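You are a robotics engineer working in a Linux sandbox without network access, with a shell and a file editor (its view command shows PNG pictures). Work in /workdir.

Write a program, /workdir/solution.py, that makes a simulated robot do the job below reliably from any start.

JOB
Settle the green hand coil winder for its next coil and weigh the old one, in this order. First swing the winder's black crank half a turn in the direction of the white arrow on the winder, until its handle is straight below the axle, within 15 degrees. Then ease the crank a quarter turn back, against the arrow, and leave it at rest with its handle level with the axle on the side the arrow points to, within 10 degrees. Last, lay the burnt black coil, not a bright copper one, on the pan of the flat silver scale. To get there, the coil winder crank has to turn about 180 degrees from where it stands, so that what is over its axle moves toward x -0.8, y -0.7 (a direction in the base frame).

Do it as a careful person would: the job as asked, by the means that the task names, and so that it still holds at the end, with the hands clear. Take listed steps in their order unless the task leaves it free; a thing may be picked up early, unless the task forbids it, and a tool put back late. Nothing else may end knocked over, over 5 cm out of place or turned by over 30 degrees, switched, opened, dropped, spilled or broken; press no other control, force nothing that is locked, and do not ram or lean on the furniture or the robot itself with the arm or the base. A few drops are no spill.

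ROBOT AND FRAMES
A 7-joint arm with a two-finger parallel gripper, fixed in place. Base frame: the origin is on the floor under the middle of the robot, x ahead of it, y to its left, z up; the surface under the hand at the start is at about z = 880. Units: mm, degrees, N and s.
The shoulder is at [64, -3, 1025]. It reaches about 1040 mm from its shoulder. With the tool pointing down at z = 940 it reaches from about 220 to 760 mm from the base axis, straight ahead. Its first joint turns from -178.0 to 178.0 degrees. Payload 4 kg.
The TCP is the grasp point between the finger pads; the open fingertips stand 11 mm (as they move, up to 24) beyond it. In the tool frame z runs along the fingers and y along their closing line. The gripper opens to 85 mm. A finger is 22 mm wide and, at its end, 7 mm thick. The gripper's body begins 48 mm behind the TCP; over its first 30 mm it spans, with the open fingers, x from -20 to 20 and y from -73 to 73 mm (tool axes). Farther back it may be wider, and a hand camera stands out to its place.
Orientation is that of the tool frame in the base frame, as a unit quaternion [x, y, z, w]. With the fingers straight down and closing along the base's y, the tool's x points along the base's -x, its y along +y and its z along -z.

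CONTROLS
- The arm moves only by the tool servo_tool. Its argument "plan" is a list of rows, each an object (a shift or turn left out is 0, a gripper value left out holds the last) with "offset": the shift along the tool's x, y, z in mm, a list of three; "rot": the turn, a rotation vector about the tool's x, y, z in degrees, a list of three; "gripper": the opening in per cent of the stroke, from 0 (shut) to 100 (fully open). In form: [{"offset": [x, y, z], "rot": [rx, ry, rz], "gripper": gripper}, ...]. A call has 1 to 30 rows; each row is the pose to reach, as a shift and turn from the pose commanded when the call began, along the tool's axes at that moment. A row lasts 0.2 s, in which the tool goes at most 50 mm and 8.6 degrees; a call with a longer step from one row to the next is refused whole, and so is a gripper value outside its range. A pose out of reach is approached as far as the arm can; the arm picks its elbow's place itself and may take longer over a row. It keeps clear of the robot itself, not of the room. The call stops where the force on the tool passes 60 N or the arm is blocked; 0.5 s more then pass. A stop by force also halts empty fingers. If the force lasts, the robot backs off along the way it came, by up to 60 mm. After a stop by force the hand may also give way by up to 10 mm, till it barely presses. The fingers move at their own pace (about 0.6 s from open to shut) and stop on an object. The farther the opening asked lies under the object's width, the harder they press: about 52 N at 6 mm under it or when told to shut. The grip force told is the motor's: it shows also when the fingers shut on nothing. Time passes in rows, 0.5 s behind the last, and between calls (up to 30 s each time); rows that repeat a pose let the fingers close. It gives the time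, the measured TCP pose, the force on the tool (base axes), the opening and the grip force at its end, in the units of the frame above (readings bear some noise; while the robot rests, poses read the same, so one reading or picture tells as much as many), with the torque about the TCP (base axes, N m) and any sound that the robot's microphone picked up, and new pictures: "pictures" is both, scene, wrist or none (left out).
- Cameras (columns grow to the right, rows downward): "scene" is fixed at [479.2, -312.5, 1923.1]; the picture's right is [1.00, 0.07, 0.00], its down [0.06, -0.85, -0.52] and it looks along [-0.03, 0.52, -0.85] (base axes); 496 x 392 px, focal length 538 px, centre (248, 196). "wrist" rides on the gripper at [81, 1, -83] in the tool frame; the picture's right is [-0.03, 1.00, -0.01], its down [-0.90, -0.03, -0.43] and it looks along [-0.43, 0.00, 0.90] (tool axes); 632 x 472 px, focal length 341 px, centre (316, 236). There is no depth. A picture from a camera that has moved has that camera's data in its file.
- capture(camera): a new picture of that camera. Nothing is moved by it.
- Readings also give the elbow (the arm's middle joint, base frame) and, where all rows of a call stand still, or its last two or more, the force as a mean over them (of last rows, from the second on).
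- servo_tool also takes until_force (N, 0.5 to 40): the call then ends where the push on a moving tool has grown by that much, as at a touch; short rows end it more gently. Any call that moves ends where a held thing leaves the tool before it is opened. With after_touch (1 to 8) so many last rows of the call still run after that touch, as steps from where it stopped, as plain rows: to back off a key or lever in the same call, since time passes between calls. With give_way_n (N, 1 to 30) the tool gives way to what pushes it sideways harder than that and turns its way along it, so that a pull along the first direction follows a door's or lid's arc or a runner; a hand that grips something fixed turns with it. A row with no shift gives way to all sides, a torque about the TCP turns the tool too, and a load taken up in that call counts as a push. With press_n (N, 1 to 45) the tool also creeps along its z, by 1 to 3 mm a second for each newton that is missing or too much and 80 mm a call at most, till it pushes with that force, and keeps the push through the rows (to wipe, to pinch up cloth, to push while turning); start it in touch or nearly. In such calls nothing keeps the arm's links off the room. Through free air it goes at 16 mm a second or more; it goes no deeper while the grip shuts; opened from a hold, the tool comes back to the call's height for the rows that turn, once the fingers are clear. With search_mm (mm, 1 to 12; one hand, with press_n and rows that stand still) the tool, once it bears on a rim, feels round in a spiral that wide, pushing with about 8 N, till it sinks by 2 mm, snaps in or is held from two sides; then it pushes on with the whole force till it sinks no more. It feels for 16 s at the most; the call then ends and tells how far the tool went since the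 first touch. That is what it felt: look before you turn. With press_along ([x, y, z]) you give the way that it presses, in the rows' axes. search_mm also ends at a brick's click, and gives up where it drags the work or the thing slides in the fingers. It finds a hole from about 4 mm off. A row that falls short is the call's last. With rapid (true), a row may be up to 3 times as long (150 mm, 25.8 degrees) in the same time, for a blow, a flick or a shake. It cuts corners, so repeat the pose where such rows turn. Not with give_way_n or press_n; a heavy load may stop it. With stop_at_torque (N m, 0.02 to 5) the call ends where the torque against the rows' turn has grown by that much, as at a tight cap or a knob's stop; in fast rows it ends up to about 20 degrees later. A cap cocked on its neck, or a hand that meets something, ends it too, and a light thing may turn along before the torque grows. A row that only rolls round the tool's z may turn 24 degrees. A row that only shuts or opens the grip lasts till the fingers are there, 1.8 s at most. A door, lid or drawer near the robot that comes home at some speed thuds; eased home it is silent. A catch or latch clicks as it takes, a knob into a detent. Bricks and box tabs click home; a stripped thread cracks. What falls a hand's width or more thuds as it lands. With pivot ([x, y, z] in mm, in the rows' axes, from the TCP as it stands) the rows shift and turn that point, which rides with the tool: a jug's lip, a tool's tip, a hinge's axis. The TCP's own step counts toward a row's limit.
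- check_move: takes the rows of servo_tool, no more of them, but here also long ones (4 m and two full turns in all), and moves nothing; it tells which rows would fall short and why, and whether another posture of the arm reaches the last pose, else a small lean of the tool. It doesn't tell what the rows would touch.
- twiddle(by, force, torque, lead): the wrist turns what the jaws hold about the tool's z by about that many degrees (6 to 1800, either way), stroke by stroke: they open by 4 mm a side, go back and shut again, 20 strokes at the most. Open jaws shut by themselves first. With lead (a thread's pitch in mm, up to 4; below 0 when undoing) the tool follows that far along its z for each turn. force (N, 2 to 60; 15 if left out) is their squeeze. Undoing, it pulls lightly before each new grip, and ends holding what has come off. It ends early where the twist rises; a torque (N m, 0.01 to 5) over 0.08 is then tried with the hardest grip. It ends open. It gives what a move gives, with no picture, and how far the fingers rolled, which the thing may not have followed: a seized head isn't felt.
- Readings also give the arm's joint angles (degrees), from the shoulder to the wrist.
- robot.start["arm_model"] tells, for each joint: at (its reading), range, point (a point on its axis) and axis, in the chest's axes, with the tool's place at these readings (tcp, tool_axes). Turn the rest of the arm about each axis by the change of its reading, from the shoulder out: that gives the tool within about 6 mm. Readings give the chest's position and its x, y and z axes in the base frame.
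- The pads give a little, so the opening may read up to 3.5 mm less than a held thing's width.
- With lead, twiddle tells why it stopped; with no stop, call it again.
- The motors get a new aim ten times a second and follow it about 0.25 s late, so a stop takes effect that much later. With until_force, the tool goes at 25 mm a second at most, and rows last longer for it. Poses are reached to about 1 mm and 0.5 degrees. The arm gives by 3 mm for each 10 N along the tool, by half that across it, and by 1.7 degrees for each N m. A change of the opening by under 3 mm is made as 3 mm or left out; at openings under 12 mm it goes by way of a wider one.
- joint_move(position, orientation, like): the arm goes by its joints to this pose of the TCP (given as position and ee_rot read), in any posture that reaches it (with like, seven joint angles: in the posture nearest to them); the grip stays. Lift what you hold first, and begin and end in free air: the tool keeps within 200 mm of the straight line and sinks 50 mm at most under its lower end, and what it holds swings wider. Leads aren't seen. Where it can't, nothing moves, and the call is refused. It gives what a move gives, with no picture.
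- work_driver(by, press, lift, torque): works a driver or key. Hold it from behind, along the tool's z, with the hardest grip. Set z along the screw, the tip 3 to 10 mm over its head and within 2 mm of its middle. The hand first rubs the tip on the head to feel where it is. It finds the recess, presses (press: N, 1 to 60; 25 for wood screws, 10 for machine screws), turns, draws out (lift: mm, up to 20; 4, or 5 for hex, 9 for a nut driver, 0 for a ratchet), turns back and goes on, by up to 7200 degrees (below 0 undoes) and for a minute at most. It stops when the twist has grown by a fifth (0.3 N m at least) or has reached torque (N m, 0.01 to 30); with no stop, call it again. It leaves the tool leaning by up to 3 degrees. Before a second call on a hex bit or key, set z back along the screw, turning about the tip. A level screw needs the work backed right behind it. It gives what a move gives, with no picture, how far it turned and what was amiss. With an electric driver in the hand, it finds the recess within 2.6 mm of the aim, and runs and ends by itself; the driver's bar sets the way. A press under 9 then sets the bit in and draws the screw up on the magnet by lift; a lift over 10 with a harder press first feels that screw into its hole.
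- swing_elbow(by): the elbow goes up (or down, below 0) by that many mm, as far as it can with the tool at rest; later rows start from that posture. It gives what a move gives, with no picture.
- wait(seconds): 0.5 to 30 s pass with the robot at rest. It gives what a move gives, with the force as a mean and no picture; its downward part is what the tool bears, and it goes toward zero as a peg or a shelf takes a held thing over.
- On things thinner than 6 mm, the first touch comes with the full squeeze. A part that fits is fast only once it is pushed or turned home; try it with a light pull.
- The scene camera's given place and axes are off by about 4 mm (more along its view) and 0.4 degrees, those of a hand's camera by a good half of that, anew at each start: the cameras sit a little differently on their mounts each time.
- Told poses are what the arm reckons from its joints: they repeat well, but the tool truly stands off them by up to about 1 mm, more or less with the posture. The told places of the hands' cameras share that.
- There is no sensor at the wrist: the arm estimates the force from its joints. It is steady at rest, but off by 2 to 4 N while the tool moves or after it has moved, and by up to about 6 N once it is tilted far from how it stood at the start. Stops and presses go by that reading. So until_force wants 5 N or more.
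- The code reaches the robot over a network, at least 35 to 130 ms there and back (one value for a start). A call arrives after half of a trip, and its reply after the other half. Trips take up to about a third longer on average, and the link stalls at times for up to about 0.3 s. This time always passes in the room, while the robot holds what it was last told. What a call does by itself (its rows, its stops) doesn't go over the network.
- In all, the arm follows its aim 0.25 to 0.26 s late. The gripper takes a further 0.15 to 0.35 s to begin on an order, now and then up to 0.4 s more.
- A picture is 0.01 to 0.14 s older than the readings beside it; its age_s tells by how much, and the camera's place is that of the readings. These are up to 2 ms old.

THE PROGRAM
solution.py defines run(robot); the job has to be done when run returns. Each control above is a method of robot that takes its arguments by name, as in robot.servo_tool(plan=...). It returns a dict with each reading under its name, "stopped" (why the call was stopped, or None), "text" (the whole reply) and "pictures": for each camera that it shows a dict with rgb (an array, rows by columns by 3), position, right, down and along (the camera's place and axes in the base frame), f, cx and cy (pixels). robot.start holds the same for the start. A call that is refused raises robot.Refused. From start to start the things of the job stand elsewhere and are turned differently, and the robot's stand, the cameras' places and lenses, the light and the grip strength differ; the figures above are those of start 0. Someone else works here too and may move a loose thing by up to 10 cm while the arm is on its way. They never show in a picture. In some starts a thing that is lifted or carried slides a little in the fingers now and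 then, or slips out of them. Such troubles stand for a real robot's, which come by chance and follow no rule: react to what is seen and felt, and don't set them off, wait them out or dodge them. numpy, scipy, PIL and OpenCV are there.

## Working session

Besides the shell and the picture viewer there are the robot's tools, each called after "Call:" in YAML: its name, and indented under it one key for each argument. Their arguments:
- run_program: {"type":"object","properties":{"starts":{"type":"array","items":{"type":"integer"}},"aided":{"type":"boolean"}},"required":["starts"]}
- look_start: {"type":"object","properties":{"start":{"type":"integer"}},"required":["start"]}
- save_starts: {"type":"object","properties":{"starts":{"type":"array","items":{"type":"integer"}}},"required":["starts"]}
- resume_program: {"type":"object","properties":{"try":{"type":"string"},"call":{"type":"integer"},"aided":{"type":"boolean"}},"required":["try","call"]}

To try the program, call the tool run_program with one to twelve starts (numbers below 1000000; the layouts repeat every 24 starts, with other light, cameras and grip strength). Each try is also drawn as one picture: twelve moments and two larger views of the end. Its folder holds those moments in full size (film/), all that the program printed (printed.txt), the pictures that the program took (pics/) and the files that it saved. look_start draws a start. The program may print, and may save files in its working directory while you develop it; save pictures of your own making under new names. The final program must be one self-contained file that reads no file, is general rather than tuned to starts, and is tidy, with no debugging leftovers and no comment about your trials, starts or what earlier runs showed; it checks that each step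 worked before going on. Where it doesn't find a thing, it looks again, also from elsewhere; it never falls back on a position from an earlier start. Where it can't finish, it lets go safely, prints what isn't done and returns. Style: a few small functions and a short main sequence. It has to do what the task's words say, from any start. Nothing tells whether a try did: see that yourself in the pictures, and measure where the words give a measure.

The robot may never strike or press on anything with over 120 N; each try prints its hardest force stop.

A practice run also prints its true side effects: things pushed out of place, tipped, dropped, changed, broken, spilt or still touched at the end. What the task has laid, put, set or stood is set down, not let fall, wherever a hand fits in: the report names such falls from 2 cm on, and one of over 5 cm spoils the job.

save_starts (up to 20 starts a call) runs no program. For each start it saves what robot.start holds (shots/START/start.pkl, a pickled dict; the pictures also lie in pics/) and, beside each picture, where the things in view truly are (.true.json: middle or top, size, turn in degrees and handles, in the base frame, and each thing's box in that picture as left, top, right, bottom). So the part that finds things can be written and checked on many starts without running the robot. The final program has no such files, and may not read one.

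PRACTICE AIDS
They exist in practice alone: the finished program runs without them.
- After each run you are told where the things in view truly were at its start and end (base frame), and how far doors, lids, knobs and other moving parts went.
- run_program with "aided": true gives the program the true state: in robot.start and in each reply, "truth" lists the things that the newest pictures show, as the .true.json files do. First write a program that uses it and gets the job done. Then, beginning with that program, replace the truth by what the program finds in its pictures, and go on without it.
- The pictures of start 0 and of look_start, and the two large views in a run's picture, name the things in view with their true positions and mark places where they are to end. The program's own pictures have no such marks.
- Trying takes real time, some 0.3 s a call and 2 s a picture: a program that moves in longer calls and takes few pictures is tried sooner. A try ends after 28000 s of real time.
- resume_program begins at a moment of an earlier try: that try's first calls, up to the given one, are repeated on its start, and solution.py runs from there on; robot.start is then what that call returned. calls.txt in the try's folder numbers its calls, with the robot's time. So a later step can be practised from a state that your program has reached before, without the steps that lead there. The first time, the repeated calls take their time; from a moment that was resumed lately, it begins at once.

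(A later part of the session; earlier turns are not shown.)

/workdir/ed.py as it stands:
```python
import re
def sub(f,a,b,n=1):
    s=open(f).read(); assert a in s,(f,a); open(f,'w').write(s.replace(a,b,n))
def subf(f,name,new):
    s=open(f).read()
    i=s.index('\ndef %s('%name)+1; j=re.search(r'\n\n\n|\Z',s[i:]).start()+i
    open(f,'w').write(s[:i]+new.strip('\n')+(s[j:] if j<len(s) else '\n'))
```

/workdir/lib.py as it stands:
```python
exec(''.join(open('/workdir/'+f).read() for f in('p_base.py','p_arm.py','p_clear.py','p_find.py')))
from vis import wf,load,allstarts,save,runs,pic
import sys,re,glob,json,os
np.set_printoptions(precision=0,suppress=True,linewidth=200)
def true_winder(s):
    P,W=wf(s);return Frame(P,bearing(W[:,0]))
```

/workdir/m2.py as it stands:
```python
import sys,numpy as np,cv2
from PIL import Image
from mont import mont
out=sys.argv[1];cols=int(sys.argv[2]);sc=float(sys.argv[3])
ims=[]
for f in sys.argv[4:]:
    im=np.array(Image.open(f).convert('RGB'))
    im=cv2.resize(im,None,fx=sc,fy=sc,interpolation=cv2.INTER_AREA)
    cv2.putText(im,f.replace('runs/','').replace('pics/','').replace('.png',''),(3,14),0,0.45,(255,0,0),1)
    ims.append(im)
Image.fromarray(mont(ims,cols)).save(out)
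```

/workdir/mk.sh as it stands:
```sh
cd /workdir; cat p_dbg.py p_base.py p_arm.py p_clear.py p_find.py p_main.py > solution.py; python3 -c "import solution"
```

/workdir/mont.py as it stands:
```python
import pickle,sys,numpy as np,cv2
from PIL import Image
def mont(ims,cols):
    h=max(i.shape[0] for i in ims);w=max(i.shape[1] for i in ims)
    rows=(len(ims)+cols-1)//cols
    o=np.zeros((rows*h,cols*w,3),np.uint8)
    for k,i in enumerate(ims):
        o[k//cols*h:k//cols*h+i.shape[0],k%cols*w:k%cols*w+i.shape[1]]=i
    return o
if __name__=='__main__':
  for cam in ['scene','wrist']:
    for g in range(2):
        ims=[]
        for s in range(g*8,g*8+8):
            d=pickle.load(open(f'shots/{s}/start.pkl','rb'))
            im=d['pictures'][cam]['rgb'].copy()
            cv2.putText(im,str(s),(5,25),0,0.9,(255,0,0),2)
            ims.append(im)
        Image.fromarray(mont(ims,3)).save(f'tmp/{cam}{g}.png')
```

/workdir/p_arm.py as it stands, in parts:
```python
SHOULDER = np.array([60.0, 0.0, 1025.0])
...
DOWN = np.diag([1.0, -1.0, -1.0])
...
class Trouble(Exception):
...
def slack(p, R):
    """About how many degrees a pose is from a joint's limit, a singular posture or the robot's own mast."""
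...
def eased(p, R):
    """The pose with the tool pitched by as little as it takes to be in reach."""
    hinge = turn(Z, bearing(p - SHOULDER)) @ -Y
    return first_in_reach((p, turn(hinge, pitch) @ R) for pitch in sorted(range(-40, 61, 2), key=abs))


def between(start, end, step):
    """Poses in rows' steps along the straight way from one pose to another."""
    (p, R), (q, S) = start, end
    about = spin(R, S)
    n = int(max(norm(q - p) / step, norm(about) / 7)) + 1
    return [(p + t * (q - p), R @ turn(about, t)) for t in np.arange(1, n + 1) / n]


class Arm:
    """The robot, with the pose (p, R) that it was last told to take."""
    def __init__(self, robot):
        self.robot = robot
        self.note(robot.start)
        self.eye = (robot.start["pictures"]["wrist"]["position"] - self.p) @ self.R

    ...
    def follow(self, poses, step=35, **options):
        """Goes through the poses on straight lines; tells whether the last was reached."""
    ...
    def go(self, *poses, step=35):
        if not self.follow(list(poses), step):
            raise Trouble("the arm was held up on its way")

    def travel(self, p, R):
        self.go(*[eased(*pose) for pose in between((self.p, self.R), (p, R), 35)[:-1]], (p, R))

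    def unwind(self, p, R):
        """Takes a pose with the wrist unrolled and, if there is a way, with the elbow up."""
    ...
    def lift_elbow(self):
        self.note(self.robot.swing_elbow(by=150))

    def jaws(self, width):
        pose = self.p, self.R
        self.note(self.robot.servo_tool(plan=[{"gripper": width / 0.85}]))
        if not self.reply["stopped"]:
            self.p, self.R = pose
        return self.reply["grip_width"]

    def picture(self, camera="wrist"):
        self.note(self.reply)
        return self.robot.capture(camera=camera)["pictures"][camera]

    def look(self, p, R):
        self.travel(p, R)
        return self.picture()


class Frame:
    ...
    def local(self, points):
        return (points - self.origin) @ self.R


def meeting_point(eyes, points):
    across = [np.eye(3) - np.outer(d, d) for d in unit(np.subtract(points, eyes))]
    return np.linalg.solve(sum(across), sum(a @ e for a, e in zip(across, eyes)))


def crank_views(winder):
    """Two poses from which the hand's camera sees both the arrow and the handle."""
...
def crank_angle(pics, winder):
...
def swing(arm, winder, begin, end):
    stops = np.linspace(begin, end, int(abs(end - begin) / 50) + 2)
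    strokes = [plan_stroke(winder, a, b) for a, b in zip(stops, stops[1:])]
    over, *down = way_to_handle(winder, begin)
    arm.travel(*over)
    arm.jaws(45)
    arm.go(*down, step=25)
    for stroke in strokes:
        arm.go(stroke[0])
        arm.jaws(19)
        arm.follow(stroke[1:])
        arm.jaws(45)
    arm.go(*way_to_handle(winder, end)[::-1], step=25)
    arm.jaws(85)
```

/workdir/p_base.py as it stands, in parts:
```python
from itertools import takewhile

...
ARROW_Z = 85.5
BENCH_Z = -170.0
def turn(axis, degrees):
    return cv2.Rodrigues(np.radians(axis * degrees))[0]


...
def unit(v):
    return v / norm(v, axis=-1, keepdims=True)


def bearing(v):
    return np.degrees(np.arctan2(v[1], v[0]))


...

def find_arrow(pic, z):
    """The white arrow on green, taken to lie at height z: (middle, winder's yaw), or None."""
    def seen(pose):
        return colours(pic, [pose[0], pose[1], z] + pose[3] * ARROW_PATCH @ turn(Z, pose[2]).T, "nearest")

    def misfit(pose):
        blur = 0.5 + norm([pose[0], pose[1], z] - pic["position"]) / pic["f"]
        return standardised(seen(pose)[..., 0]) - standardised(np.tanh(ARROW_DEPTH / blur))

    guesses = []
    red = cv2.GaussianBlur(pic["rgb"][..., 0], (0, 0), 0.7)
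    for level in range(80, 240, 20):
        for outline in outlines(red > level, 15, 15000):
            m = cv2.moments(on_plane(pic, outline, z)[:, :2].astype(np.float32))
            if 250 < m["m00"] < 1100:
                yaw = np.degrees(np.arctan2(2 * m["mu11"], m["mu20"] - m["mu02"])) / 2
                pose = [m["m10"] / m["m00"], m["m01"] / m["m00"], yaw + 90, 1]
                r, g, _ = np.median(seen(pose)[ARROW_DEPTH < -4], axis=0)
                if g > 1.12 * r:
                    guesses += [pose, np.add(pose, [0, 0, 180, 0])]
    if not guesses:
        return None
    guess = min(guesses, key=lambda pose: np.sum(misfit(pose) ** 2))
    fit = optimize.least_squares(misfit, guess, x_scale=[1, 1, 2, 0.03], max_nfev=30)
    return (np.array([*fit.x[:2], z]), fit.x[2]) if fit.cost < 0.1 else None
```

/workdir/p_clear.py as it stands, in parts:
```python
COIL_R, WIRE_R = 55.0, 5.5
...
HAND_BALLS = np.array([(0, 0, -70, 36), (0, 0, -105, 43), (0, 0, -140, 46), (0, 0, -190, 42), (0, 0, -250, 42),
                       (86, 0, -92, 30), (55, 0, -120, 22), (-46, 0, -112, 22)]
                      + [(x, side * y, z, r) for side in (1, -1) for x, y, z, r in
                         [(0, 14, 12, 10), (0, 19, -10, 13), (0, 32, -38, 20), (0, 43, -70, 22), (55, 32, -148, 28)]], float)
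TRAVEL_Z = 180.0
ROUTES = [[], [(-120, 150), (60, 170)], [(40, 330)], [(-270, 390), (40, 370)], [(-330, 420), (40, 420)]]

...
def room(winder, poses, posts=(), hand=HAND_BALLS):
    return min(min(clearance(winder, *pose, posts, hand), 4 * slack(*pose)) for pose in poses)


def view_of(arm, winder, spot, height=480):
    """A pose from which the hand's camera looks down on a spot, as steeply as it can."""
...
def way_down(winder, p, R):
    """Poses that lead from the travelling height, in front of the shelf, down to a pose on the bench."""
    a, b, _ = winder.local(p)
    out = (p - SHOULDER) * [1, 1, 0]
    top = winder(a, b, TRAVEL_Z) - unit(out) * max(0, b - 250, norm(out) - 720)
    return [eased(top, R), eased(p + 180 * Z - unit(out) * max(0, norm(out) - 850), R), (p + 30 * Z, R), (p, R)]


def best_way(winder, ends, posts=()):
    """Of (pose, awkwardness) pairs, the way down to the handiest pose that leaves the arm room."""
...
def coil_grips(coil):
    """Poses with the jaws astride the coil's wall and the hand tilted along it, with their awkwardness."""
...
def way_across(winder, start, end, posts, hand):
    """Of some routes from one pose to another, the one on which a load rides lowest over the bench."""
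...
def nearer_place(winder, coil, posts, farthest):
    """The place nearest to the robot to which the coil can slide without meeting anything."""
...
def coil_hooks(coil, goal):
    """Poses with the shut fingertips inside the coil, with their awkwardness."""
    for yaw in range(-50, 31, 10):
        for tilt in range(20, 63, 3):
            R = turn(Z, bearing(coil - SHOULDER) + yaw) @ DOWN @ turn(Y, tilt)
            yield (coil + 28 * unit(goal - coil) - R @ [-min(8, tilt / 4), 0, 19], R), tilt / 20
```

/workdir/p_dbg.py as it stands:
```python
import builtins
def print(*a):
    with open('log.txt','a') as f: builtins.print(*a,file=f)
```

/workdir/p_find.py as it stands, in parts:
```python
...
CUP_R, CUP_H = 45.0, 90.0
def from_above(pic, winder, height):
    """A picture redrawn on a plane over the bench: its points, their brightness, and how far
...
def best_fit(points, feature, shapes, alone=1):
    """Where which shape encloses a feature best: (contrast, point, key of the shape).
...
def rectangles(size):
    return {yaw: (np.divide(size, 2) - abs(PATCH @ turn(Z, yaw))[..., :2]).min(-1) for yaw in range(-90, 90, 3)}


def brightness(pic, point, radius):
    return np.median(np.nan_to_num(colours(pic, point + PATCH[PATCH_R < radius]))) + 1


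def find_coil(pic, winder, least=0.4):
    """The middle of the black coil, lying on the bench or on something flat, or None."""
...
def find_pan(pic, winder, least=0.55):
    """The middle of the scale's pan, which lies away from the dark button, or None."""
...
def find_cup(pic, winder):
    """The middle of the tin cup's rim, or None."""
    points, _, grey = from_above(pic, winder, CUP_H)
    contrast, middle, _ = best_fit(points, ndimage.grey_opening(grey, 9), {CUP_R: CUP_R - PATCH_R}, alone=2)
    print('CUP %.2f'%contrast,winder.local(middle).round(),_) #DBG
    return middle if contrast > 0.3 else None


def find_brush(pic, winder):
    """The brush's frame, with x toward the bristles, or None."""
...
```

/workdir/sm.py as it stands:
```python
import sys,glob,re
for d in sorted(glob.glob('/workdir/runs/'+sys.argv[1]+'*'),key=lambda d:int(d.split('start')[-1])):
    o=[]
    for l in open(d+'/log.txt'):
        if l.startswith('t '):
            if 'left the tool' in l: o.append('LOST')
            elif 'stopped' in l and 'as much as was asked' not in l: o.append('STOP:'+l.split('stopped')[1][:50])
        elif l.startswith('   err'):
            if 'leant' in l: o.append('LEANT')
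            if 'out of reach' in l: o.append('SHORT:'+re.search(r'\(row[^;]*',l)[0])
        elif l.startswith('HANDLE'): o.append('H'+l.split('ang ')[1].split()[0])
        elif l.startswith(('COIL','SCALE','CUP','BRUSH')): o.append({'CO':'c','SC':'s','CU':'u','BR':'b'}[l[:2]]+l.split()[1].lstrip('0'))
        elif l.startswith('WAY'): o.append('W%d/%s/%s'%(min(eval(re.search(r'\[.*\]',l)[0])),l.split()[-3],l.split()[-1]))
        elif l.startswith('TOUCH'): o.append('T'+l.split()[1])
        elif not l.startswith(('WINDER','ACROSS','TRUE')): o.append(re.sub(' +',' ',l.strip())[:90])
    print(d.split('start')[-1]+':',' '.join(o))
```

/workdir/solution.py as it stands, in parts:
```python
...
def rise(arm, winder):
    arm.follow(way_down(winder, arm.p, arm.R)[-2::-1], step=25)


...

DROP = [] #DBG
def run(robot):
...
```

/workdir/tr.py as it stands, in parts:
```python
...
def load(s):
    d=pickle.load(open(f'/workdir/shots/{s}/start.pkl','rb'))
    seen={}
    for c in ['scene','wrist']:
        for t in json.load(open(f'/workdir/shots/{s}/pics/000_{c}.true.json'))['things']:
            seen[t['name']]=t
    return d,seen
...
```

```bash
cd /workdir && python3 - <<'E'
from ed import *
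sub('p_clear.py',', [(-330, 420), (40, 420)]]',']')
E
cat > p_main.py <<'E'


def glances(arm):
    """Pictures of the bench: those at hand, then new ones with the arm elsewhere."""
    yield from arm.robot.start["pictures"].values()
    for way in (0, -45, 45):
        arm.unwind(*eased(turn(Z, way) @ [420, 0, 1300], turn(Z, way) @ DOWN))
        yield from map(arm.picture, ("scene", "wrist"))


def locate_winder(arm):
    """The winder's frame, from a first sight of its arrow and two close views of it."""
    for middle, yaw in filter(None, map(find_arrow, glances(arm))):
        views = crank_views(Frame(middle - ARROW_Z * Z, yaw))
        arm.unwind(*views[0])
        pics = [arm.look(*view) for view in views]
        arrows = [find_arrow(pic) for pic in pics]
        if all(arrows):
            middles, yaws = zip(*arrows)
            middle = meeting_point([pic["position"] for pic in pics], middles)
            print('WINDER',(middle - ARROW_Z * Z).round(1).tolist(),bearing(sum(turn(Z, yaw) @ X for yaw in yaws))) #DBG
            return Frame(middle - ARROW_Z * Z, bearing(sum(turn(Z, yaw) @ X for yaw in yaws)))
    raise Trouble("the winder is nowhere to be seen")


def search(arm, winder, name, find, first):
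    """Looks over one spot after the other till a thing shows, then again from above the thing."""
    for spot in [first] + [winder(a, b, BENCH_Z) for a, b in SPOTS]:
        for _ in range(3):
            pic = arm.look(*view_of(arm, winder, spot))
            place = find(pic, winder)
            if place is None:
                break
            if norm(place - spot) < 70:
                return place, pic
            spot = place
    raise Trouble(f"the {name} is nowhere to be seen")


SPOTS = [(-300, 320), (-350, 30), (0, 200), (360, 90), (330, 350)]


def touch_down(arm, p, R):
    """Lowers the hand through a pose till it meets something."""
    arm.follow([(p + 22 * Z, R), (p - 15 * Z, R)], step=3, until_force=7)
    print('TOUCH %.1f'%(arm.p[2]-p[2])) #DBG


def holding(arm):
    return arm.asked == 0 and arm.reply["grip_width"] > 4 and "left the tool" not in str(arm.reply["stopped"])


def rise(arm, winder):
    arm.follow(way_down(winder, arm.p, arm.R)[-2::-1], step=25)


@contextmanager
def attempt(arm, winder):
    """However an attempt goes, it ends with the load set down and the open hand raised."""
    try:
        yield
    except Trouble as trouble:
        print(f"Attempt broken off: {trouble}.")
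    finally:
        if holding(arm):
            touch_down(arm, winder(*winder.local(arm.p)[:2], BENCH_Z + 20), arm.R)
        arm.jaws(np.clip(arm.reply["grip_width"] + 18, 30, 85))
        rise(arm, winder)
        arm.jaws(85)


def set_crank(arm, winder, goal):
    """Turns the crank till it is seen to rest at an angle."""
    for tries_left in range(4, -1, -1):
        angle = crank_angle([arm.look(*view) for view in crank_views(winder)[::-1]], winder)
        if abs(angle - goal) < 6:
            return
        if tries_left:
            with attempt(arm, winder):
                swing(arm, winder, angle, goal)
    raise Trouble("the crank doesn't come to rest where it should")


def come_over(arm, way, width):
    arm.travel(*way[0])
    arm.lift_elbow()
    arm.jaws(width)
    arm.go(*way[1:-1], step=25)


def coil_still_at(arm, winder, coil):
    """The coil's place as seen from close by, where the fingers hide a part of it."""
    seen = find_coil(arm.picture(), winder, 0.2)
    if seen is None or norm((seen - coil)[:2]) > 20:
        raise Trouble("the coil has moved")
    return seen


def drag_nearer(arm, winder, coil, posts):
    goal = nearer_place(winder, coil, posts, 180)
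    way = best_way(winder, list(coil_hooks(coil, goal)), posts)
    if way is None:
        raise Trouble("the coil is out of reach")
    come_over(arm, way, 0)
    coil_still_at(arm, winder, coil)
    touch_down(arm, *way[-1])
    track = between((arm.p + 2 * Z, arm.R), (arm.p + 2 * Z + goal - coil + 12 * unit(goal - coil), arm.R), 10)
    print('DRAG',winder.local(goal).round(),[round(room(winder,[t],posts)) for t in track[::2]]) #DBG
    arm.follow(track[:1] + list(takewhile(lambda pose: room(winder, [pose], posts) > 10, track)))


def pick_up(arm, winder, coil, way):
    """Pinches the coil's wall; gives the coil's middle as it is held."""
    come_over(arm, way, 32)
    seen = coil_still_at(arm, winder, coil)
    p, R = way[-1]
    touch_down(arm, p + seen - coil, R)
    arm.jaws(0)
    if not holding(arm):
        raise Trouble("the fingers missed the coil")
    return np.array([*coil_still_at(arm, winder, seen)[:2], seen[2]])


CIRCLE = np.array([turn(Z, a) @ X for a in range(0, 360, 15)])


def carry_over(arm, winder, coil, pan, posts):
    """Brings the held coil level over the pan's middle."""
    hoop = (coil + COIL_R * CIRCLE - arm.p) @ arm.R
    hand = np.vstack([HAND_BALLS, np.c_[hoop, [8] * len(hoop)]])
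    ahead = bearing(pan - SHOULDER) - bearing(arm.R[:, 0])
    turns = {yaw: turn(Z, ahead + yaw) for yaw in range(-120, 121, 10)}
    ends = [((pan + WIRE_R * Z + T @ (arm.p - coil), T @ arm.R), (abs(yaw) + abs(ahead + yaw) / 2) / 30) for yaw, T in turns.items()]
    p, R = best_way(winder, ends)[-1]
    way = way_across(winder, (arm.p, arm.R), (p + 40 * Z, R), posts, hand)
    if DROP: #DBG
        k=DROP.pop(0); arm.follow(way[:1+int(np.argmin([abs(winder.local(q+S@hoop.mean(0))[0]-k) for q,S in way]))],step=45); print('DROP',k,winder.local(arm.p+arm.R@hoop.mean(0)).round()); arm.jaws(40); arm.robot.wait(seconds=3); return #DBG
    if not arm.follow(way, step=45):
        if holding(arm):
            arm.follow(way[np.argmin([norm(q - arm.p) for q, _ in way])::-1])
        raise Trouble("the coil didn't get to the scale")
    seen = find_pan(arm.picture(), winder, 0.3)
    if seen is not None and 8 < norm(seen - pan) < 130:
        arm.go((p + seen - pan + 40 * Z, R))


def weigh_coil(arm, winder):
    """Moves the black coil till it is seen to lie on the pan."""
    coil, pan = winder(*SPOTS[0], BENCH_Z), winder(*SPOTS[3], BENCH_Z)
    for _ in range(12):
        pan, _ = search(arm, winder, "scale", find_pan, pan)
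        coil, pic = search(arm, winder, "black coil", find_coil, coil)
        if norm((coil - pan)[:2]) < 10:
            print('DONE', (coil - pan).round(1)) #DBG
            return
        cup = find_cup(pic, winder)
        posts = [] if cup is None else [(cup, CUP_R)]
        way = best_way(winder, list(coil_grips(coil)), posts)
        with attempt(arm, winder):
            if way is None:
                drag_nearer(arm, winder, coil, posts)
            else:
                carry_over(arm, winder, pick_up(arm, winder, coil, way), pan, posts)
                coil = pan
    raise Trouble("the coil didn't come to lie on the pan")


DROP = [-180, -110, -40, 30, 100, 230] #DBG
def run(robot):
    arm = Arm(robot)
    to_do = ["swing the crank half a turn", "ease it a quarter turn back", "lay the black coil on the scale"]
    try:
        winder = locate_winder(arm)
        for goal in (180, 90):
            set_crank(arm, winder, goal)
            to_do.pop(0)
        weigh_coil(arm, winder)
        set_crank(arm, winder, 90)
    except (Trouble, robot.Refused) as trouble:
        print(f"Stopped, as {trouble}. Not done: {', '.join(to_do)}.")
E
python3 - <<'E'
import os; os.chdir('/workdir')
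from ed import *
sub('p_base.py','from itertools','from contextlib import contextmanager\nfrom itertools')
sub('p_base.py','def find_arrow(pic, z):','def find_arrow(pic, z=880 - BENCH_Z + ARROW_Z):')
sub('p_arm.py','''        self.robot = robot
''','''        self.robot = robot
        self.asked = 85
''')
sub('p_arm.py','''        pose = self.p, self.R
''','''        pose, self.asked = (self.p, self.R), width
''')
sub('p_arm.py','''            self.p, self.R = pose
        return self.reply["grip_width"]
''','''            self.p, self.R = pose
''')
sub('p_arm.py','''width / 0.85}''','''min(100.0, width / 0.85)}''')
sub('p_arm.py','''[::-1], step=25)
    arm.jaws(85)''','''[::-1], step=25)''')
# rise: skip poses that lie above the travelling height
sub('p_main.py','''    arm.follow(way_down(winder, arm.p, arm.R)[-2::-1], step=25)''','''    top, *lower, _ = way_down(winder, arm.p, arm.R)
    arm.follow([pose for pose in lower[::-1] if pose[0][2] < top[0][2]] + [top], step=25)''')
E
sh mk.sh
```

```text
(no output)
```

Call:
run_program:
  starts: [9,1,23]

```text
start 9: the program ran to its end; ended at 366 s after 212 calls; force stops 0; side effects: burnt coil was dropped, not set down; picture: runs/019_start9/film.png
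truly, at the start (base frame, mm): coil winder crank middle [284.0, 301.0, 1066.0], turned to 0.0 degrees (shut 0.0, open 360.0); burnt black coil middle [650.0, 459.0, 895.0], turned -167.0 degrees; wire scale pan top [414.0, -184.0, 907.0], turned -81.0 degrees; turn counter hand middle [243.0, 203.0, 1103.0], turned to 0.0 degrees (shut 0.0, open 360.0); winder wire reel middle [523.0, 329.0, 989.0], turned to 0.0 degrees (shut 0.0, open 360.0)
truly, at the end (base frame, mm): 
truly, parts that move: coil winder crank turns from 0 (shut) to 360 (open) degrees: 0 at the start, -0.1 to 180.9 on the way, 90.3 at the end; turn counter hand turns from 0 (shut) to 360 (open) degrees: 0 at the start, 0 to 1.8 on the way, 0.9 at the end; winder wire reel turns from 0 (shut) to 360 (open) degrees: 0 at the start, -0.1 to 180.9 on the way, 90.3 at the end; wire scale tare button slides from 0 (shut) to 2 (open) mm: -0 at the start, -0 to -0 on the way, -0 at the end; left side bench drawer slides from 0 (shut) to 415 (open) mm: 0 at the start, 0 to 0 on the way, 0 at the end; right side bench drawer slides from 0 (shut) to 415 (open) mm: 0 at the start, 0 to 0 on the way, 0 at the end

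start 1: the program ran to its end; ended at 387 s after 230 calls; force stops 0; side effects: burnt coil was dropped, not set down; picture: runs/019_start1/film.png
truly, at the start (base frame, mm): coil winder crank middle [346.0, -272.0, 1047.0], turned to 0.0 degrees (shut 0.0, open 360.0); burnt black coil middle [728.0, -455.0, 876.0], turned 0.0 degrees; wire scale pan top [55.0, -568.0, 889.0], turned -151.0 degrees; turn counter hand middle [242.0, -298.0, 1084.0], turned to 0.0 degrees (shut 0.0, open 360.0); wire scale tare button middle [-43.0, -503.0, 890.0], slid to -0.0 (shut 0.0, open 2.0); wire scale middle [46.0, -552.0, 880.0], turned -151.0 degrees
truly, at the end (base frame, mm): coil winder crank middle [342.0, -267.0, 1041.0], turned to 90.1 degrees (shut 0.0, open 360.0); burnt black coil middle [55.0, -563.0, 894.0], turned -16.0 degrees; wire scale pan top [55.0, -568.0, 889.0], turned -151.0 degrees; winder wire reel middle [512.0, -446.0, 971.0], turned to 90.1 degrees (shut 0.0, open 360.0); wire scale middle [46.0, -552.0, 880.0], turned -151.0 degrees
truly, parts that move: coil winder crank turns from 0 (shut) to 360 (open) degrees: 0 at the start, -0.3 to 179.3 on the way, 90.1 at the end; turn counter hand turns from 0 (shut) to 360 (open) degrees: 0 at the start, 0 to 1.8 on the way, 0.9 at the end; wire scale tare button slides from 0 (shut) to 2 (open) mm: -0 at the start, -0 to -0 on the way, -0 at the end; winder wire reel turns from 0 (shut) to 360 (open) degrees: 0 at the start, -0.3 to 179.3 on the way, 90.1 at the end

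start 23: the program ran to its end; ended at 265 s after 176 calls; force stops 0; side effects: burnt coil was dropped, not set down; picture: runs/019_start23/film.png
truly, at the start (base frame, mm): coil winder crank middle [647.0, 67.0, 1057.0], turned to 0.0 degrees (shut 0.0, open 360.0); burnt black coil middle [790.0, 244.0, 886.0], turned -98.0 degrees; wire scale pan top [695.0, -418.0, 898.0], turned -90.0 degrees; turn counter hand middle [612.0, -34.0, 1094.0], turned to 0.0 degrees (shut 0.0, open 360.0)
truly, at the end (base frame, mm): coil winder crank middle [641.0, 66.0, 1050.0], turned to 91.0 degrees (shut 0.0, open 360.0); burnt black coil middle [1088.0, -364.0, 886.0], turned 71.0 degrees; wire scale pan top [695.0, -418.0, 898.0], turned -90.0 degrees; wire scale middle [677.0, -419.0, 889.0], turned -90.0 degrees; wound copper coil middle [958.0, -253.0, 886.0], turned -149.0 degrees; wire scale tare button middle [592.0, -474.0, 899.0], slid to -0.0 (shut 0.0, open 2.0); wound copper coil middle [966.0, -388.0, 886.0], turned 92.0 degrees
truly, parts that move: coil winder crank turns from 0 (shut) to 360 (open) degrees: 0 at the start, 0 to 178.2 on the way, 91 at the end; turn counter hand turns from 0 (shut) to 360 (open) degrees: 0 at the start, 0 to 1.8 on the way, 0.9 at the end; winder wire reel turns from 0 (shut) to 360 (open) degrees: 0 at the start, 0 to 178.2 on the way, 91 at the end; wire scale tare button slides from 0 (shut) to 2 (open) mm: -0 at the start, -0 to -0 on the way, -0 at the end
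```

```bash
cd /workdir && python3 sm.py 019; cat > tr2.py <<'E'
import sys,glob,re
# pair COIL/SCALE log lines with wrist pictures
d=sys.argv[1]
fs=sorted(glob.glob(d+'/pics/*wrist.png'))[1:]
i=0
for l in open(d+'/log.txt'):
    if l.startswith(('WINDER','HANDLE')): i+=2
    elif l.startswith(('COIL','SCALE','BRUSH')):
        print(fs[i][-13:-10],re.sub(' +',' ',l.strip())[:40],end=' | ');i+=1
    elif l.startswith(('DROP','Attempt','Stopped','DONE')): print('\n'+l.strip())
E
python3 tr2.py runs/019_start23
```

```text
1: H-0.5 H179.9 H179.9 H92.2 s.85 c.76 u.16 W27/18/37 c.56 T-0.3 c.53 W47/18/-5 DROP -180 [-169. 377. -5.] NOTE heard: thud s.78 c.17 c.76 c.77 u.03 W27/42/-34 c.59 T-1.3 c.49 W25/42/15 LOST DROP -110 [-184. 368. -46.] s.84 c.16 c.76 c.76 u.05 W25/36/-24 c.60 T-1.3 c.52 W31/36/15 DROP -40 [-50. 372. 14.] NOTE heard: thud s.84 c.16 c.80 c.79 u.00 W28/42/24 c.58 T-1.1 c.37 W42/42/15 DROP 30 [ 29. 295. -6.] s.86 c.27 c.53 c.70 u.00 W29/18/4 c.52 T0.7 c.37 W100/18/5 DROP 100 [ 107. 286. -106.] s.84 c.63 c.70 u.01 W32/12/5 c.46 T-1.4 c.29 W51/12/6 DROP 230 [ 227. 149. -106.] s.84 c.68 c.75 u.00 W48/12/-5 c.50 T-9.6 c.38 W45/12/-6 LOST Attempt broken off: the coil didn't get to the scale. s.86 c.77 u.00 W48/12/-5 c.50 T-9.5 c.37 W52/12/-6 s.46 T23.7 s.86 c.84 DONE [1.1 3.2 5.5] H92.0
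9: H-0.4 H-179.3 H-179.6 H89.8 s.90 c.81 c.79 u.78 W28/30/-4 c.58 T0.3 c.35 W28/30/-8 DROP -180 [-172. 368. 14.] NOTE heard: thud s.90 c.14 c.79 c.79 u.66 W22/48/34 c.50 T-0.1 c.44 W28/48/37 DROP -110 [-102. 347. 14.] NOTE heard: thud s.90 c.14 c.65 c.77 u.01 W24/42/15 c.54 T-0.0 c.47 W36/42/37 DROP -40 [-38. 351. 14.] NOTE heard: thud s.90 c.56 c.79 u.00 W19/30/-5 c.56 T0.4 c.36 W27/30/-8 DROP 30 [ 106. 386. -106.] s.90 c.49 c.78 u.00 W18/30/-5 c.54 T0.5 c.35 W25/30/-8 DROP 100 [ 109. 371. -106.] s.90 c.53 c.80 u.00 W19/24/5 c.62 T0.9 c.38 W36/24/-8 DROP 230 [ 237. 255. -106.] s.90 c.80 c.79 u.06 W40/12/-6 c.60 T0.7 c.38 W60/12/-8 s.37 T24.1 s.90 c.86 DONE [0. 2.1 5.5] H89.4
23: H-0.5 H178.5 H178.1 H91.3 s.89 s.89 c.82 c.81 u.68 W26/12/16 c.59 T-0.0 c.46 W26/12/6 DROP -180 [-192. 171. 142.] NOTE heard: thud s.88 c.13 c.70 c.71 u.65 W40/12/-4 c.54 T-9.1 c.37 W54/12/16 DROP -110 [-110. 155. 137.] NOTE heard: thud SHORT:(row 2: joint 4 at its end (1 is at the shoulder) s.88 c.80 c.81 u.13 W-40/12/-3 W-40/20/-50 Attempt broken off: the coil is out of reach. s.90 c.81 u.06 W-40/12/-3 W-40/20/-50 Attempt broken off: the coil is out of reach. s.89 c.81 u.11 W-40/12/-3 W-40/20/-50 Attempt broken off: the coil is out of reach. s.88 c.80 u.08 W-40/12/-3 W-40/20/-50 Attempt broken off: the coil is out of reach. s.88 c.81 u.16 W-40/12/-3 W-40/20/-50 Attempt broken off: the coil is out of reach. s.89 c.81 u.13 W-40/12/-3 W-40/20/-50 Attempt broken off: the coil is out of reach. s.88 c.82 u.14 W-40/12/-3 W-40/20/-50 Attempt broken off: the coil is out of reach. s.89 c.80 u.11 W-40/12/-3 W-40/20/-50 Attempt broken off: the coil is out of reach. s.89 c.80 u.09 W-40/12/-3 W-40/20/-50 Attempt broken off: the coil is out of reach. s.89 c.81 u.08 W-40/12/-3 W-40/20/-50 Attempt broken off: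 the coil is out of reach. Stopped, as the coil didn't come to lie on the pan. Not done: lay the black coil on the sc
079 SCALE 0.89 [ 394. 8. -152.] -6.0 | 081 SCALE 0.89 [ 394. 8. -152.] -6.0 | 084 COIL 0.82 [-260. 160. -164.] | 086 COIL 0.81 [-260. 162. -164.] | 093 COIL 0.59 [-262. 160. -164.] | 096 COIL 0.46 [-264. 162. -164.] | 
DROP -180 [-192.  171.  142.]
106 SCALE 0.88 [ 392. 8. -152.] -6.0 | 108 COIL 0.13 [ 48. -58. -146.] | 111 COIL 0.70 [-232. 108. -156.] | 113 COIL 0.71 [-232. 108. -156.] | 119 COIL 0.54 [-234. 110. -156.] | 123 COIL 0.37 [-238. 118. -156.] | 
DROP -110 [-110.  155.  137.]
132 SCALE 0.88 [ 394. 8. -152.] -6.0 | 135 COIL 0.80 [ 374. 408. -164.] | 137 COIL 0.81 [ 374. 406. -164.] | 
Attempt broken off: the coil is out of reach.
142 SCALE 0.90 [ 394. 8. -152.] -6.0 | 145 COIL 0.81 [ 374. 406. -164.] | 
Attempt broken off: the coil is out of reach.
150 SCALE 0.89 [ 394. 8. -152.] -6.0 | 152 COIL 0.81 [ 372. 406. -164.] | 
Attempt broken off: the coil is out of reach.
158 SCALE 0.88 [ 394. 8. -152.] -6.0 | 160 COIL 0.80 [ 372. 406. -164.] | 
Attempt broken off: the coil is out of reach.
166 SCALE 0.88 [ 394. 8. -152.] -6.0 | 168 COIL 0.81 [ 372. 406. -164.] | 
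Attempt broken off: the coil is out of reach.
174 SCALE 0.89 [ 392. 8. -152.] -6.0 | 176 COIL 0.81 [ 372. 406. -164.] | 
Attempt broken off: the coil is out of reach.
181 SCALE 0.88 [ 394. 8. -152.] -6.0 | 183 COIL 0.82 [ 372. 406. -164.] | 
Attempt broken off: the coil is out of reach.
189 SCALE 0.89 [ 394. 8. -152.] -6.0 | 191 COIL 0.80 [ 372. 406. -164.] | 
Attempt broken off: the coil is out of reach.
196 SCALE 0.89 [ 394. 6. -152.] -6.0 | 199 COIL 0.80 [ 374. 406. -164.] | 
Attempt broken off: the coil is out of reach.
204 SCALE 0.89 [ 394. 8. -152.] -6.0 | 206 COIL 0.81 [ 372. 406. -164.] | 
Attempt broken off: the coil is out of reach.

Stopped, as the coil didn't come to lie on the pan. Not done: lay the black coil on the scale.
```

```bash
cd /workdir && ls -d runs/*start4 runs/*start28; ls runs/010_start4/pics; cat t_f2.py; python3 m2.py tmp/a.png 2 1 $(ls runs/00[567]_start4/pics/*wrist.png | tail -3) shots/4/pics/000_scene.png
```

```text
runs/004_start4
runs/006_start4
runs/008_start4
runs/009_start4
runs/010_start4
000_scene.json
000_scene.png
000_wrist.json
000_wrist.png
005_wrist.json
005_wrist.png
007_wrist.json
007_wrist.png
037_wrist.json
037_wrist.png
039_wrist.json
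039_wrist.png
058_wrist.json
058_wrist.png
060_wrist.json
060_wrist.png
063_wrist.json
063_wrist.png
065_wrist.json
065_wrist.png
066_scene.json
066_scene.png
from lib import *
import lib,time,builtins
lib.print=lambda *a:builtins.print(*a,end=' | ')
for s,d,fs in runs('runs/010*'):
    w=true_winder(s);T=load(s)[1];t=time.time()
    print(s,end=' ')
    c=find_coil(pic(fs[-1]),w);p=find_pan(pic(fs[-2]),w);find_cup(pic(fs[-1]),w);find_brush(pic(fs[-1]),w)
    print('ERR',c is not None and c-T['burnt black coil']['centre'],p is not None and p-T['wire scale pan']['top'],'%.1fs'%(time.time()-t))
    print('    neg:',end='');find_coil(pic(fs[-2]),w);find_pan(pic(fs[-1]),w);find_cup(pic(fs[-2]),w);find_brush(pic(fs[-2]),w);
    sc=load(s)[0]['pictures']['scene'];print(' scene:',end='');find_coil(sc,w);find_pan(sc,w);print()ls: cannot access 'runs/*start28': No such file or directory
```

View /workdir/tmp/a.png

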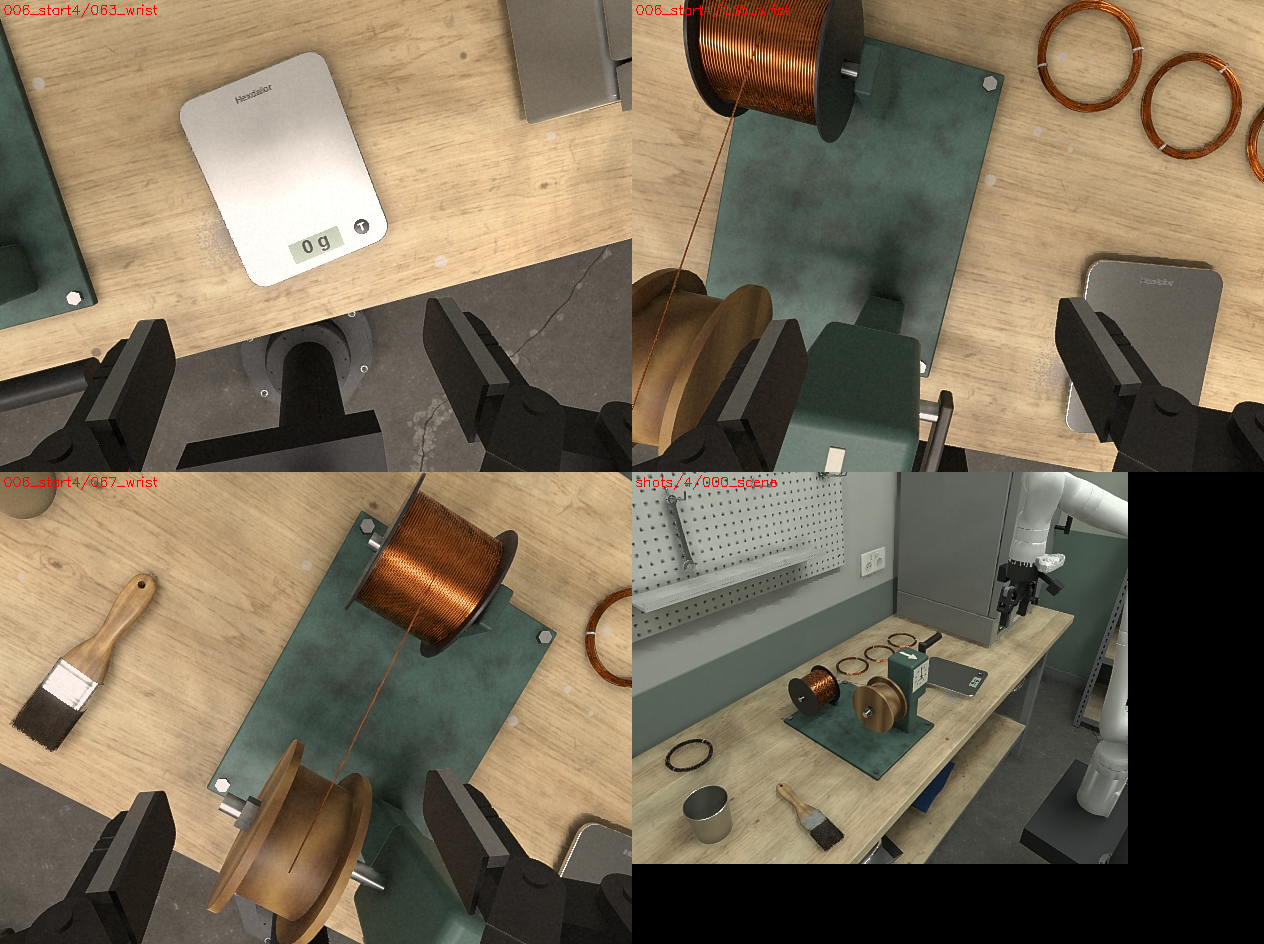

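```bash
cd /workdir && cat > t_rake.py <<'E'
from lib import *
import time
s=4
d,T=load(s);w=true_winder(s)
coil=np.array(T['burnt black coil']['centre'])
p=pic('runs/010_start4/pics/065_wrist.png')
brush=find_brush(pic('runs/006_start4/pics/067_wrist.png'),w);find_brush(p,w);cup=find_cup(p,w)
posts=[(cup,CUP_R)]
goal=nearer_place(w,coil,posts,240);print(w.local(goal),norm(goal-SHOULDER))
for gx in (40,55,80):
  for tilt in (54,60):
    K=Frame(brush(-110,0,0),brush.yaw+180)
    R=K.R@DOWN@turn(Y,tilt);g=K(110+gx,0,0)*0+brush(gx,0,0)-R@[-8,0,19]
    best_way(w,[((g,R),0)],posts)
    res=[]
    tip=coil+10*unit(goal-coil)+2*Z
    for yaw in range(-50,51,10):
      for pitch in range(20,51,5):
        for roll in range(-150,151,15):
            B=turn(Z,bearing(coil-SHOULDER)+yaw)@turn(Y,pitch)@turn(X,roll)
            pose=(tip+B@K.local(g),B@K.R.T@R)
            res.append((round(room(w,[pose],posts+[(w(0,0,BENCH_Z),2000)])),yaw,pitch,roll,round(slack(*pose))))
    print(gx,tilt,[max(r for r in res if r[2]==pi) for pi in range(20,51,5)])
E
python3 t_rake.py
```

```text
BRUSH 0.73 [-379.    7. -158.] 179.12131651077863
BRUSH 0.47 [-379.    9. -158.] 179.12131651077863
CUP 0.28 [-530.  136.  -80.] 45.0Traceback (most recent call last):
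  File "/workdir/t_rake.py", line 9, in <module>
    goal=nearer_place(w,coil,posts,240);print(w.local(goal),norm(goal-SHOULDER))
  File "<string>", line 430, in nearer_place
  File "<string>", line 430, in <lambda>
  File "<string>", line 425, in free
  File "<string>", line 426, in <genexpr>
TypeError: unsupported operand type(s) for -: 'float' and 'NoneType'
```

```bash
cd /workdir && sed -i 's/return middle if contrast > 0.3 else None/return middle if contrast > 0.22 else None/' p_find.py && python3 t_rake.py
```

```text
BRUSH 0.73 [-379.    7. -158.] 179.12131651077863
BRUSH 0.47 [-379.    9. -158.] 179.12131651077863
CUP 0.28 [-530.  136.  -80.] 45.0
[-311.  190. -165.] 886.7823349775877
WAY room [21, 84, 149, 140] tilt 54 yaw -59
40 54 [(27, 10, 20, -75, 13), (30, 10, 25, -90, 16), (22, 10, 30, -105, 22), (26, 10, 35, -105, 10), (19, 0, 40, -135, 18), (20, -30, 45, 150, 17), (19, -30, 50, 150, 11)]
WAY room [54, 111, 148, 140] tilt 60 yaw -59
40 60 [(26, -40, 20, 75, 16), (29, -40, 25, 105, 16), (27, -40, 30, 105, 14), (35, 0, 35, -120, 14), (24, 0, 40, -135, 21), (33, -30, 45, 150, 12), (8, 0, 50, -150, 8)]
WAY room [37, 90, 153, 144] tilt 54 yaw -60
55 54 [(29, 10, 20, -75, 22), (31, 10, 25, -90, 24), (37, 10, 30, -90, 11), (34, 0, 35, -120, 13), (29, 0, 40, -135, 25), (42, 0, 45, -135, 13), (28, -30, 50, 150, 16)]
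WAY room [41, 116, 152, 145] tilt 60 yaw -60
55 60 [(37, -40, 20, 75, 15), (35, -40, 25, 105, 18), (38, -40, 30, 105, 15), (44, 0, 35, -120, 21), (30, 0, 40, -135, 25), (41, -30, 45, 150, 17), (20, 0, 50, -150, 15)]
WAY room [40, 99, 161, 153] tilt 54 yaw -61
80 54 [(45, -40, 20, 60, 18), (46, 10, 25, -75, 22), (47, 10, 30, -90, 24), (48, 0, 35, -120, 25), (48, 10, 40, -105, 15), (52, 0, 45, -135, 23), (46, -30, 50, 150, 18)]
WAY room [40, 123, 161, 154] tilt 60 yaw -62
80 60 [(56, 0, 20, -60, 17), (53, -40, 25, 75, 20), (48, -40, 30, 90, 15), (57, 0, 35, -120, 31), (57, 0, 40, -120, 19), (62, -10, 45, -150, 19), (36, 0, 50, -150, 21)]
```

```bash
cd /workdir && python3 - <<'E'
from ed import *
subf('p_find.py','find_brush','''
def find_brush(pic, winder, least=0.55):
    """The two ends of the brush, known by its dark bristles and grey ferrule, or None."""
    points, light, grey = from_above(pic, winder, 12)
    dark = (light > 0) & (light < 0.3 * np.percentile(light, 95))
    contrast, middle, yaw = best_fit(points, np.maximum(grey, dark), rectangles((93, 48)), alone=2)
    head = min((Frame(middle, winder.yaw + yaw + flip) for flip in (0, 180)), key=lambda h: brightness(pic, h(28, 0, 0), 12))
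    print('BRUSH %.2f'%contrast,winder.local(head(-63,0,0)).round(),round(head.yaw)) #DBG
    return np.array([head(-173, 0, -4), head(47, 0, -4)]) if contrast > least else None
''')
subf('p_clear.py','best_way','''
def best_way(winder, ends, posts=(), hand=HAND_BALLS):
    """Of (pose, awkwardness) pairs, the way down to the handiest pose that leaves the arm room, or None."""
    def merit(poses, awkwardness):
        return min(25, room(winder, poses, posts, hand)) - awkwardness

    likely = sorted(ends, key=lambda end: -merit(end[:1], end[1]))[:40]
    way, _ = max(((way_down(winder, *pose), cost) for pose, cost in likely), key=lambda way: merit(*way))
    print('WAY room',[round(room(winder,[w],posts,hand)) for w in way],'tilt %.0f'%np.degrees(np.arccos(-way[-1][1][2,2])),'yaw %.0f'%((bearing(way[-1][1][:,1])+270-bearing(way[-1][0]-SHOULDER))%360-180)) #DBG
    return way if room(winder, way, posts, hand) > 13 else None
''')
open('p_clear.py','a').write('''

def rake_hooks(coil, goal, rake, p, R):
    """Poses that dip the tip of a rake, held at the pose (p, R), into the coil, with their awkwardness."""
    for yaw, pitch, roll in product(range(-40, 41, 10), range(30, 51, 5), range(-150, 151, 15)):
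        slant = turn(Z, bearing(coil - goal) + yaw) @ turn(Y, pitch) @ turn(X, roll) @ rake.R.T
        tip = coil + 10 * unit(goal - coil) + 2 * Z
        yield (tip + slant @ (p - rake.origin), slant @ R), abs(yaw) / 10 + abs(roll) / 60 - pitch / 10
''')
subf('p_main.py','drag_nearer','''
def drag(arm, winder, shift, posts):
    """Slides the hand over the bench, as far as the arm has room."""
    track = between((arm.p, arm.R), (arm.p + shift, arm.R), 10)
    print('DRAG',winder.local(arm.p+shift).round(),[round(room(winder,[t],posts)) for t in track[::3]]) #DBG
    arm.follow(list(takewhile(lambda pose: room(winder, [pose], posts) > 10, track)))


def rake_nearer(arm, winder, coil, posts):
    """Rakes the coil nearer with the brush, and brings the brush back over its place."""
    ends, _ = search(arm, winder, "brush", find_brush, winder(*SPOTS[1], BENCH_Z))
    goal = nearer_place(winder, coil, posts + [(top, 25) for top in np.linspace(*ends, 6)], 240)
    butt, tip = sorted(ends, key=lambda end: norm(end - SHOULDER))
    rake = Frame(tip, bearing(tip - butt))
    tilts = [rake.R @ DOWN @ turn(Y, tilt) for tilt in range(58, 29, -4)]
    to_brush = best_way(winder, [((rake(-160, 0, 0) - R @ [-8, 0, 14], R), i) for i, R in enumerate(tilts)], posts)
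    come_over(arm, to_brush, 80)
    seen = find_brush(arm.picture(), winder, 0.2)
    touch_down(arm, *to_brush[-1])
    arm.go((arm.p + 4 * Z, arm.R))
    arm.jaws(0)
    arm.picture()
    if not holding(arm):
        raise Trouble("the fingers missed the brush")
    hand = arm.loaded([rake(-back, 0, 0) for back in range(70, 221, 25)], 15)
    to_coil = best_way(winder, rake_hooks(coil, goal, rake, arm.p, arm.R), posts + [(winder(0, 0, BENCH_Z), 2000)], hand)
    try:
        rise(arm, winder)
        come_over(arm, to_coil, 0)
        arm.picture()
        arm.follow(to_coil[-1:], step=3, until_force=7)
        arm.picture()
        drag(arm, winder, goal - coil + 15 * unit(goal - coil), posts)
        arm.picture()
    finally:
        rise(arm, winder)
        come_over(arm, to_brush, 0)


def bring_nearer(arm, winder, coil, posts):
    """Draws a coil that can't be gripped where it lies toward the robot."""
    goal = nearer_place(winder, coil, posts, 180)
    way = best_way(winder, coil_hooks(coil, goal), posts)
    if way is None:
        return rake_nearer(arm, winder, coil, posts)
    come_over(arm, way, 0)
    coil_still_at(arm, winder, coil)
    touch_down(arm, *way[-1])
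    arm.go((arm.p + 2 * Z, arm.R))
    drag(arm, winder, goal - coil + 12 * unit(goal - coil), posts)
''')
sub('p_main.py','drag_nearer(','bring_nearer(')
sub('p_main.py','''def come_over(arm, way, width):
''','''def come_over(arm, way, width):
    if way is None:
        raise Trouble("a thing is out of reach")
''')
sub('p_main.py','''    hoop = (coil + COIL_R * CIRCLE - arm.p) @ arm.R
    hand = np.vstack([HAND_BALLS, np.c_[hoop, [8] * len(hoop)]])
''','''    hand = arm.loaded(coil + COIL_R * CIRCLE, 8)
    hoop = hand[-24:,:3] #DBG
''')
sub('p_arm.py','''    def picture(self''','''    def loaded(self, points, radius):
        """The hand as balls in the tool's frame, with a load that now has balls at these points."""
        return np.vstack([HAND_BALLS, np.c_[(points - self.p) @ self.R, [radius] * len(points)]])

    def picture(self''')
sub('p_base.py','import takewhile','import product, takewhile')
sub('p_main.py','DROP = [-180, -110, -40, 30, 100, 230]','DROP = []')
E
sh mk.sh
```

```text
(no output)
```

Call:
run_program:
  starts: [4]

```text
start 4: the program crashed; ended at 112 s after 71 calls; force stops 0; side effects: none; picture: runs/020_start4/film.png
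truly, at the start (base frame, mm): coil winder crank middle [534.0, 364.0, 1054.0], turned to 0.0 degrees (shut 0.0, open 360.0); burnt black coil middle [888.0, 747.0, 883.0], turned 115.0 degrees; wire scale pan top [618.0, -43.0, 895.0], turned -77.0 degrees; turn counter hand middle [499.0, 263.0, 1091.0], turned to 0.0 degrees (shut 0.0, open 360.0); wire scale tare button middle [530.0, -120.0, 897.0], slid to -0.0 (shut 0.0, open 2.0); wire scale middle [601.0, -47.0, 886.0], turned -77.0 degrees
truly, at the end (base frame, mm): coil winder crank middle [527.0, 363.0, 1048.0], turned to 89.8 degrees (shut 0.0, open 360.0); burnt black coil middle [888.0, 747.0, 883.0], turned 115.0 degrees; wire scale pan top [618.0, -43.0, 895.0], turned -77.0 degrees; varnish brush middle [516.0, 645.0, 886.0], turned 178.0 degrees; winder wire reel middle [771.0, 408.0, 978.0], turned to 89.8 degrees (shut 0.0, open 360.0)
truly, parts that move: coil winder crank turns from 0 (shut) to 360 (open) degrees: 0 at the start, 0 to 178.7 on the way, 89.8 at the end; turn counter hand turns from 0 (shut) to 360 (open) degrees: 0 at the start, 0 to 1.8 on the way, 0.9 at the end; wire scale tare button slides from 0 (shut) to 2 (open) mm: -0 at the start, -0 to -0 on the way, -0 at the end; winder wire reel turns from 0 (shut) to 360 (open) degrees: 0 at the start, 0 to 178.7 on the way, 89.8 at the end
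Traceback (most recent call last):
  File "solution.py", line 751, in run
    weigh_coil(arm, winder)
    ~~~~~~~~~~^^^^^^^^^^^^^
  File "solution.py", line 735, in weigh_coil
    bring_nearer(arm, winder, coil, posts)
    ~~~~~~~~~~~~^^^^^^^^^^^^^^^^^^^^^^^^^^
  File "solution.py", line 678, in bring_nearer
    return rake_nearer(arm, winder, coil, posts)
  File "solution.py", line 644, in rake_nearer
    ends, _ = search(arm, winder, "brush", find_brush, winder(*SPOTS[1], BENCH_Z))
              ~~~~~~^^^^^^^^^^^^^^^^^^^^^^^^^^^^^^^^^^^^^^^^^^^^^^^^^^^^^^^^^^^^^^
  File "solution.py", line 563, in search
    pic = arm.look(*view_of(arm, winder, spot))
                    ~~~~~~~^^^^^^^^^^^^^^^^^^^
  File "solution.py", line 371, in view_of
    return max(map(view, sorted(range(-30, 65, 5), key=abs)), key=lambda pose: min(40, room(winder, [pose])))
  File "solution.py", line 371, in <lambda>
    return max(map(view, sorted(range(-30, 65, 5), key=abs)), key=lambda pose: min(40, room(winder, [pose])))
                                                                                       ~~~~^^^^^^^^^^^^^^^^
  File "solution.py", line 362, in room
    return min(min(clearance(winder, *pose, posts, hand), 4 * slack(*pose)) for pose in poses)
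  File "solution.py", line 362, in <genexpr>
    return min(min(clearance(winder, *pose, posts, hand), 4 * slack(*pose)) for pose in poses)
                   ~~~~~~~~~^^^^^^^^^^^^^^^^^^^^^^^^^^^^
  File "solution.py", line 352, in clearance
    at = np.vstack([p + hand[:, :3] @ R.T, links(posture(p, R))])
                    ~~^~~~~~~~~~~~~~~~~~~
ValueError: operands could not be broadcast together with shapes (2,3) (18,3)
```

```bash
cd /workdir && python3 - <<'E'
from ed import *
sub('p_main.py','''            if norm(place - spot) < 70:
                return place, pic
            spot = place
''','''            middle = place.reshape(-1, 3).mean(0)
            if norm(middle - spot) < 70:
                return place, pic
            spot = middle
''')
E
sh mk.sh; wc p_*.py
```

```text
  224  1198  9702 p_arm.py
   99   462  3681 p_base.py
  127   994  6750 p_clear.py
    3     9    92 p_dbg.py
   80   523  4010 p_find.py
  222  1135  9033 p_main.py
  755  4321 33268 total
```

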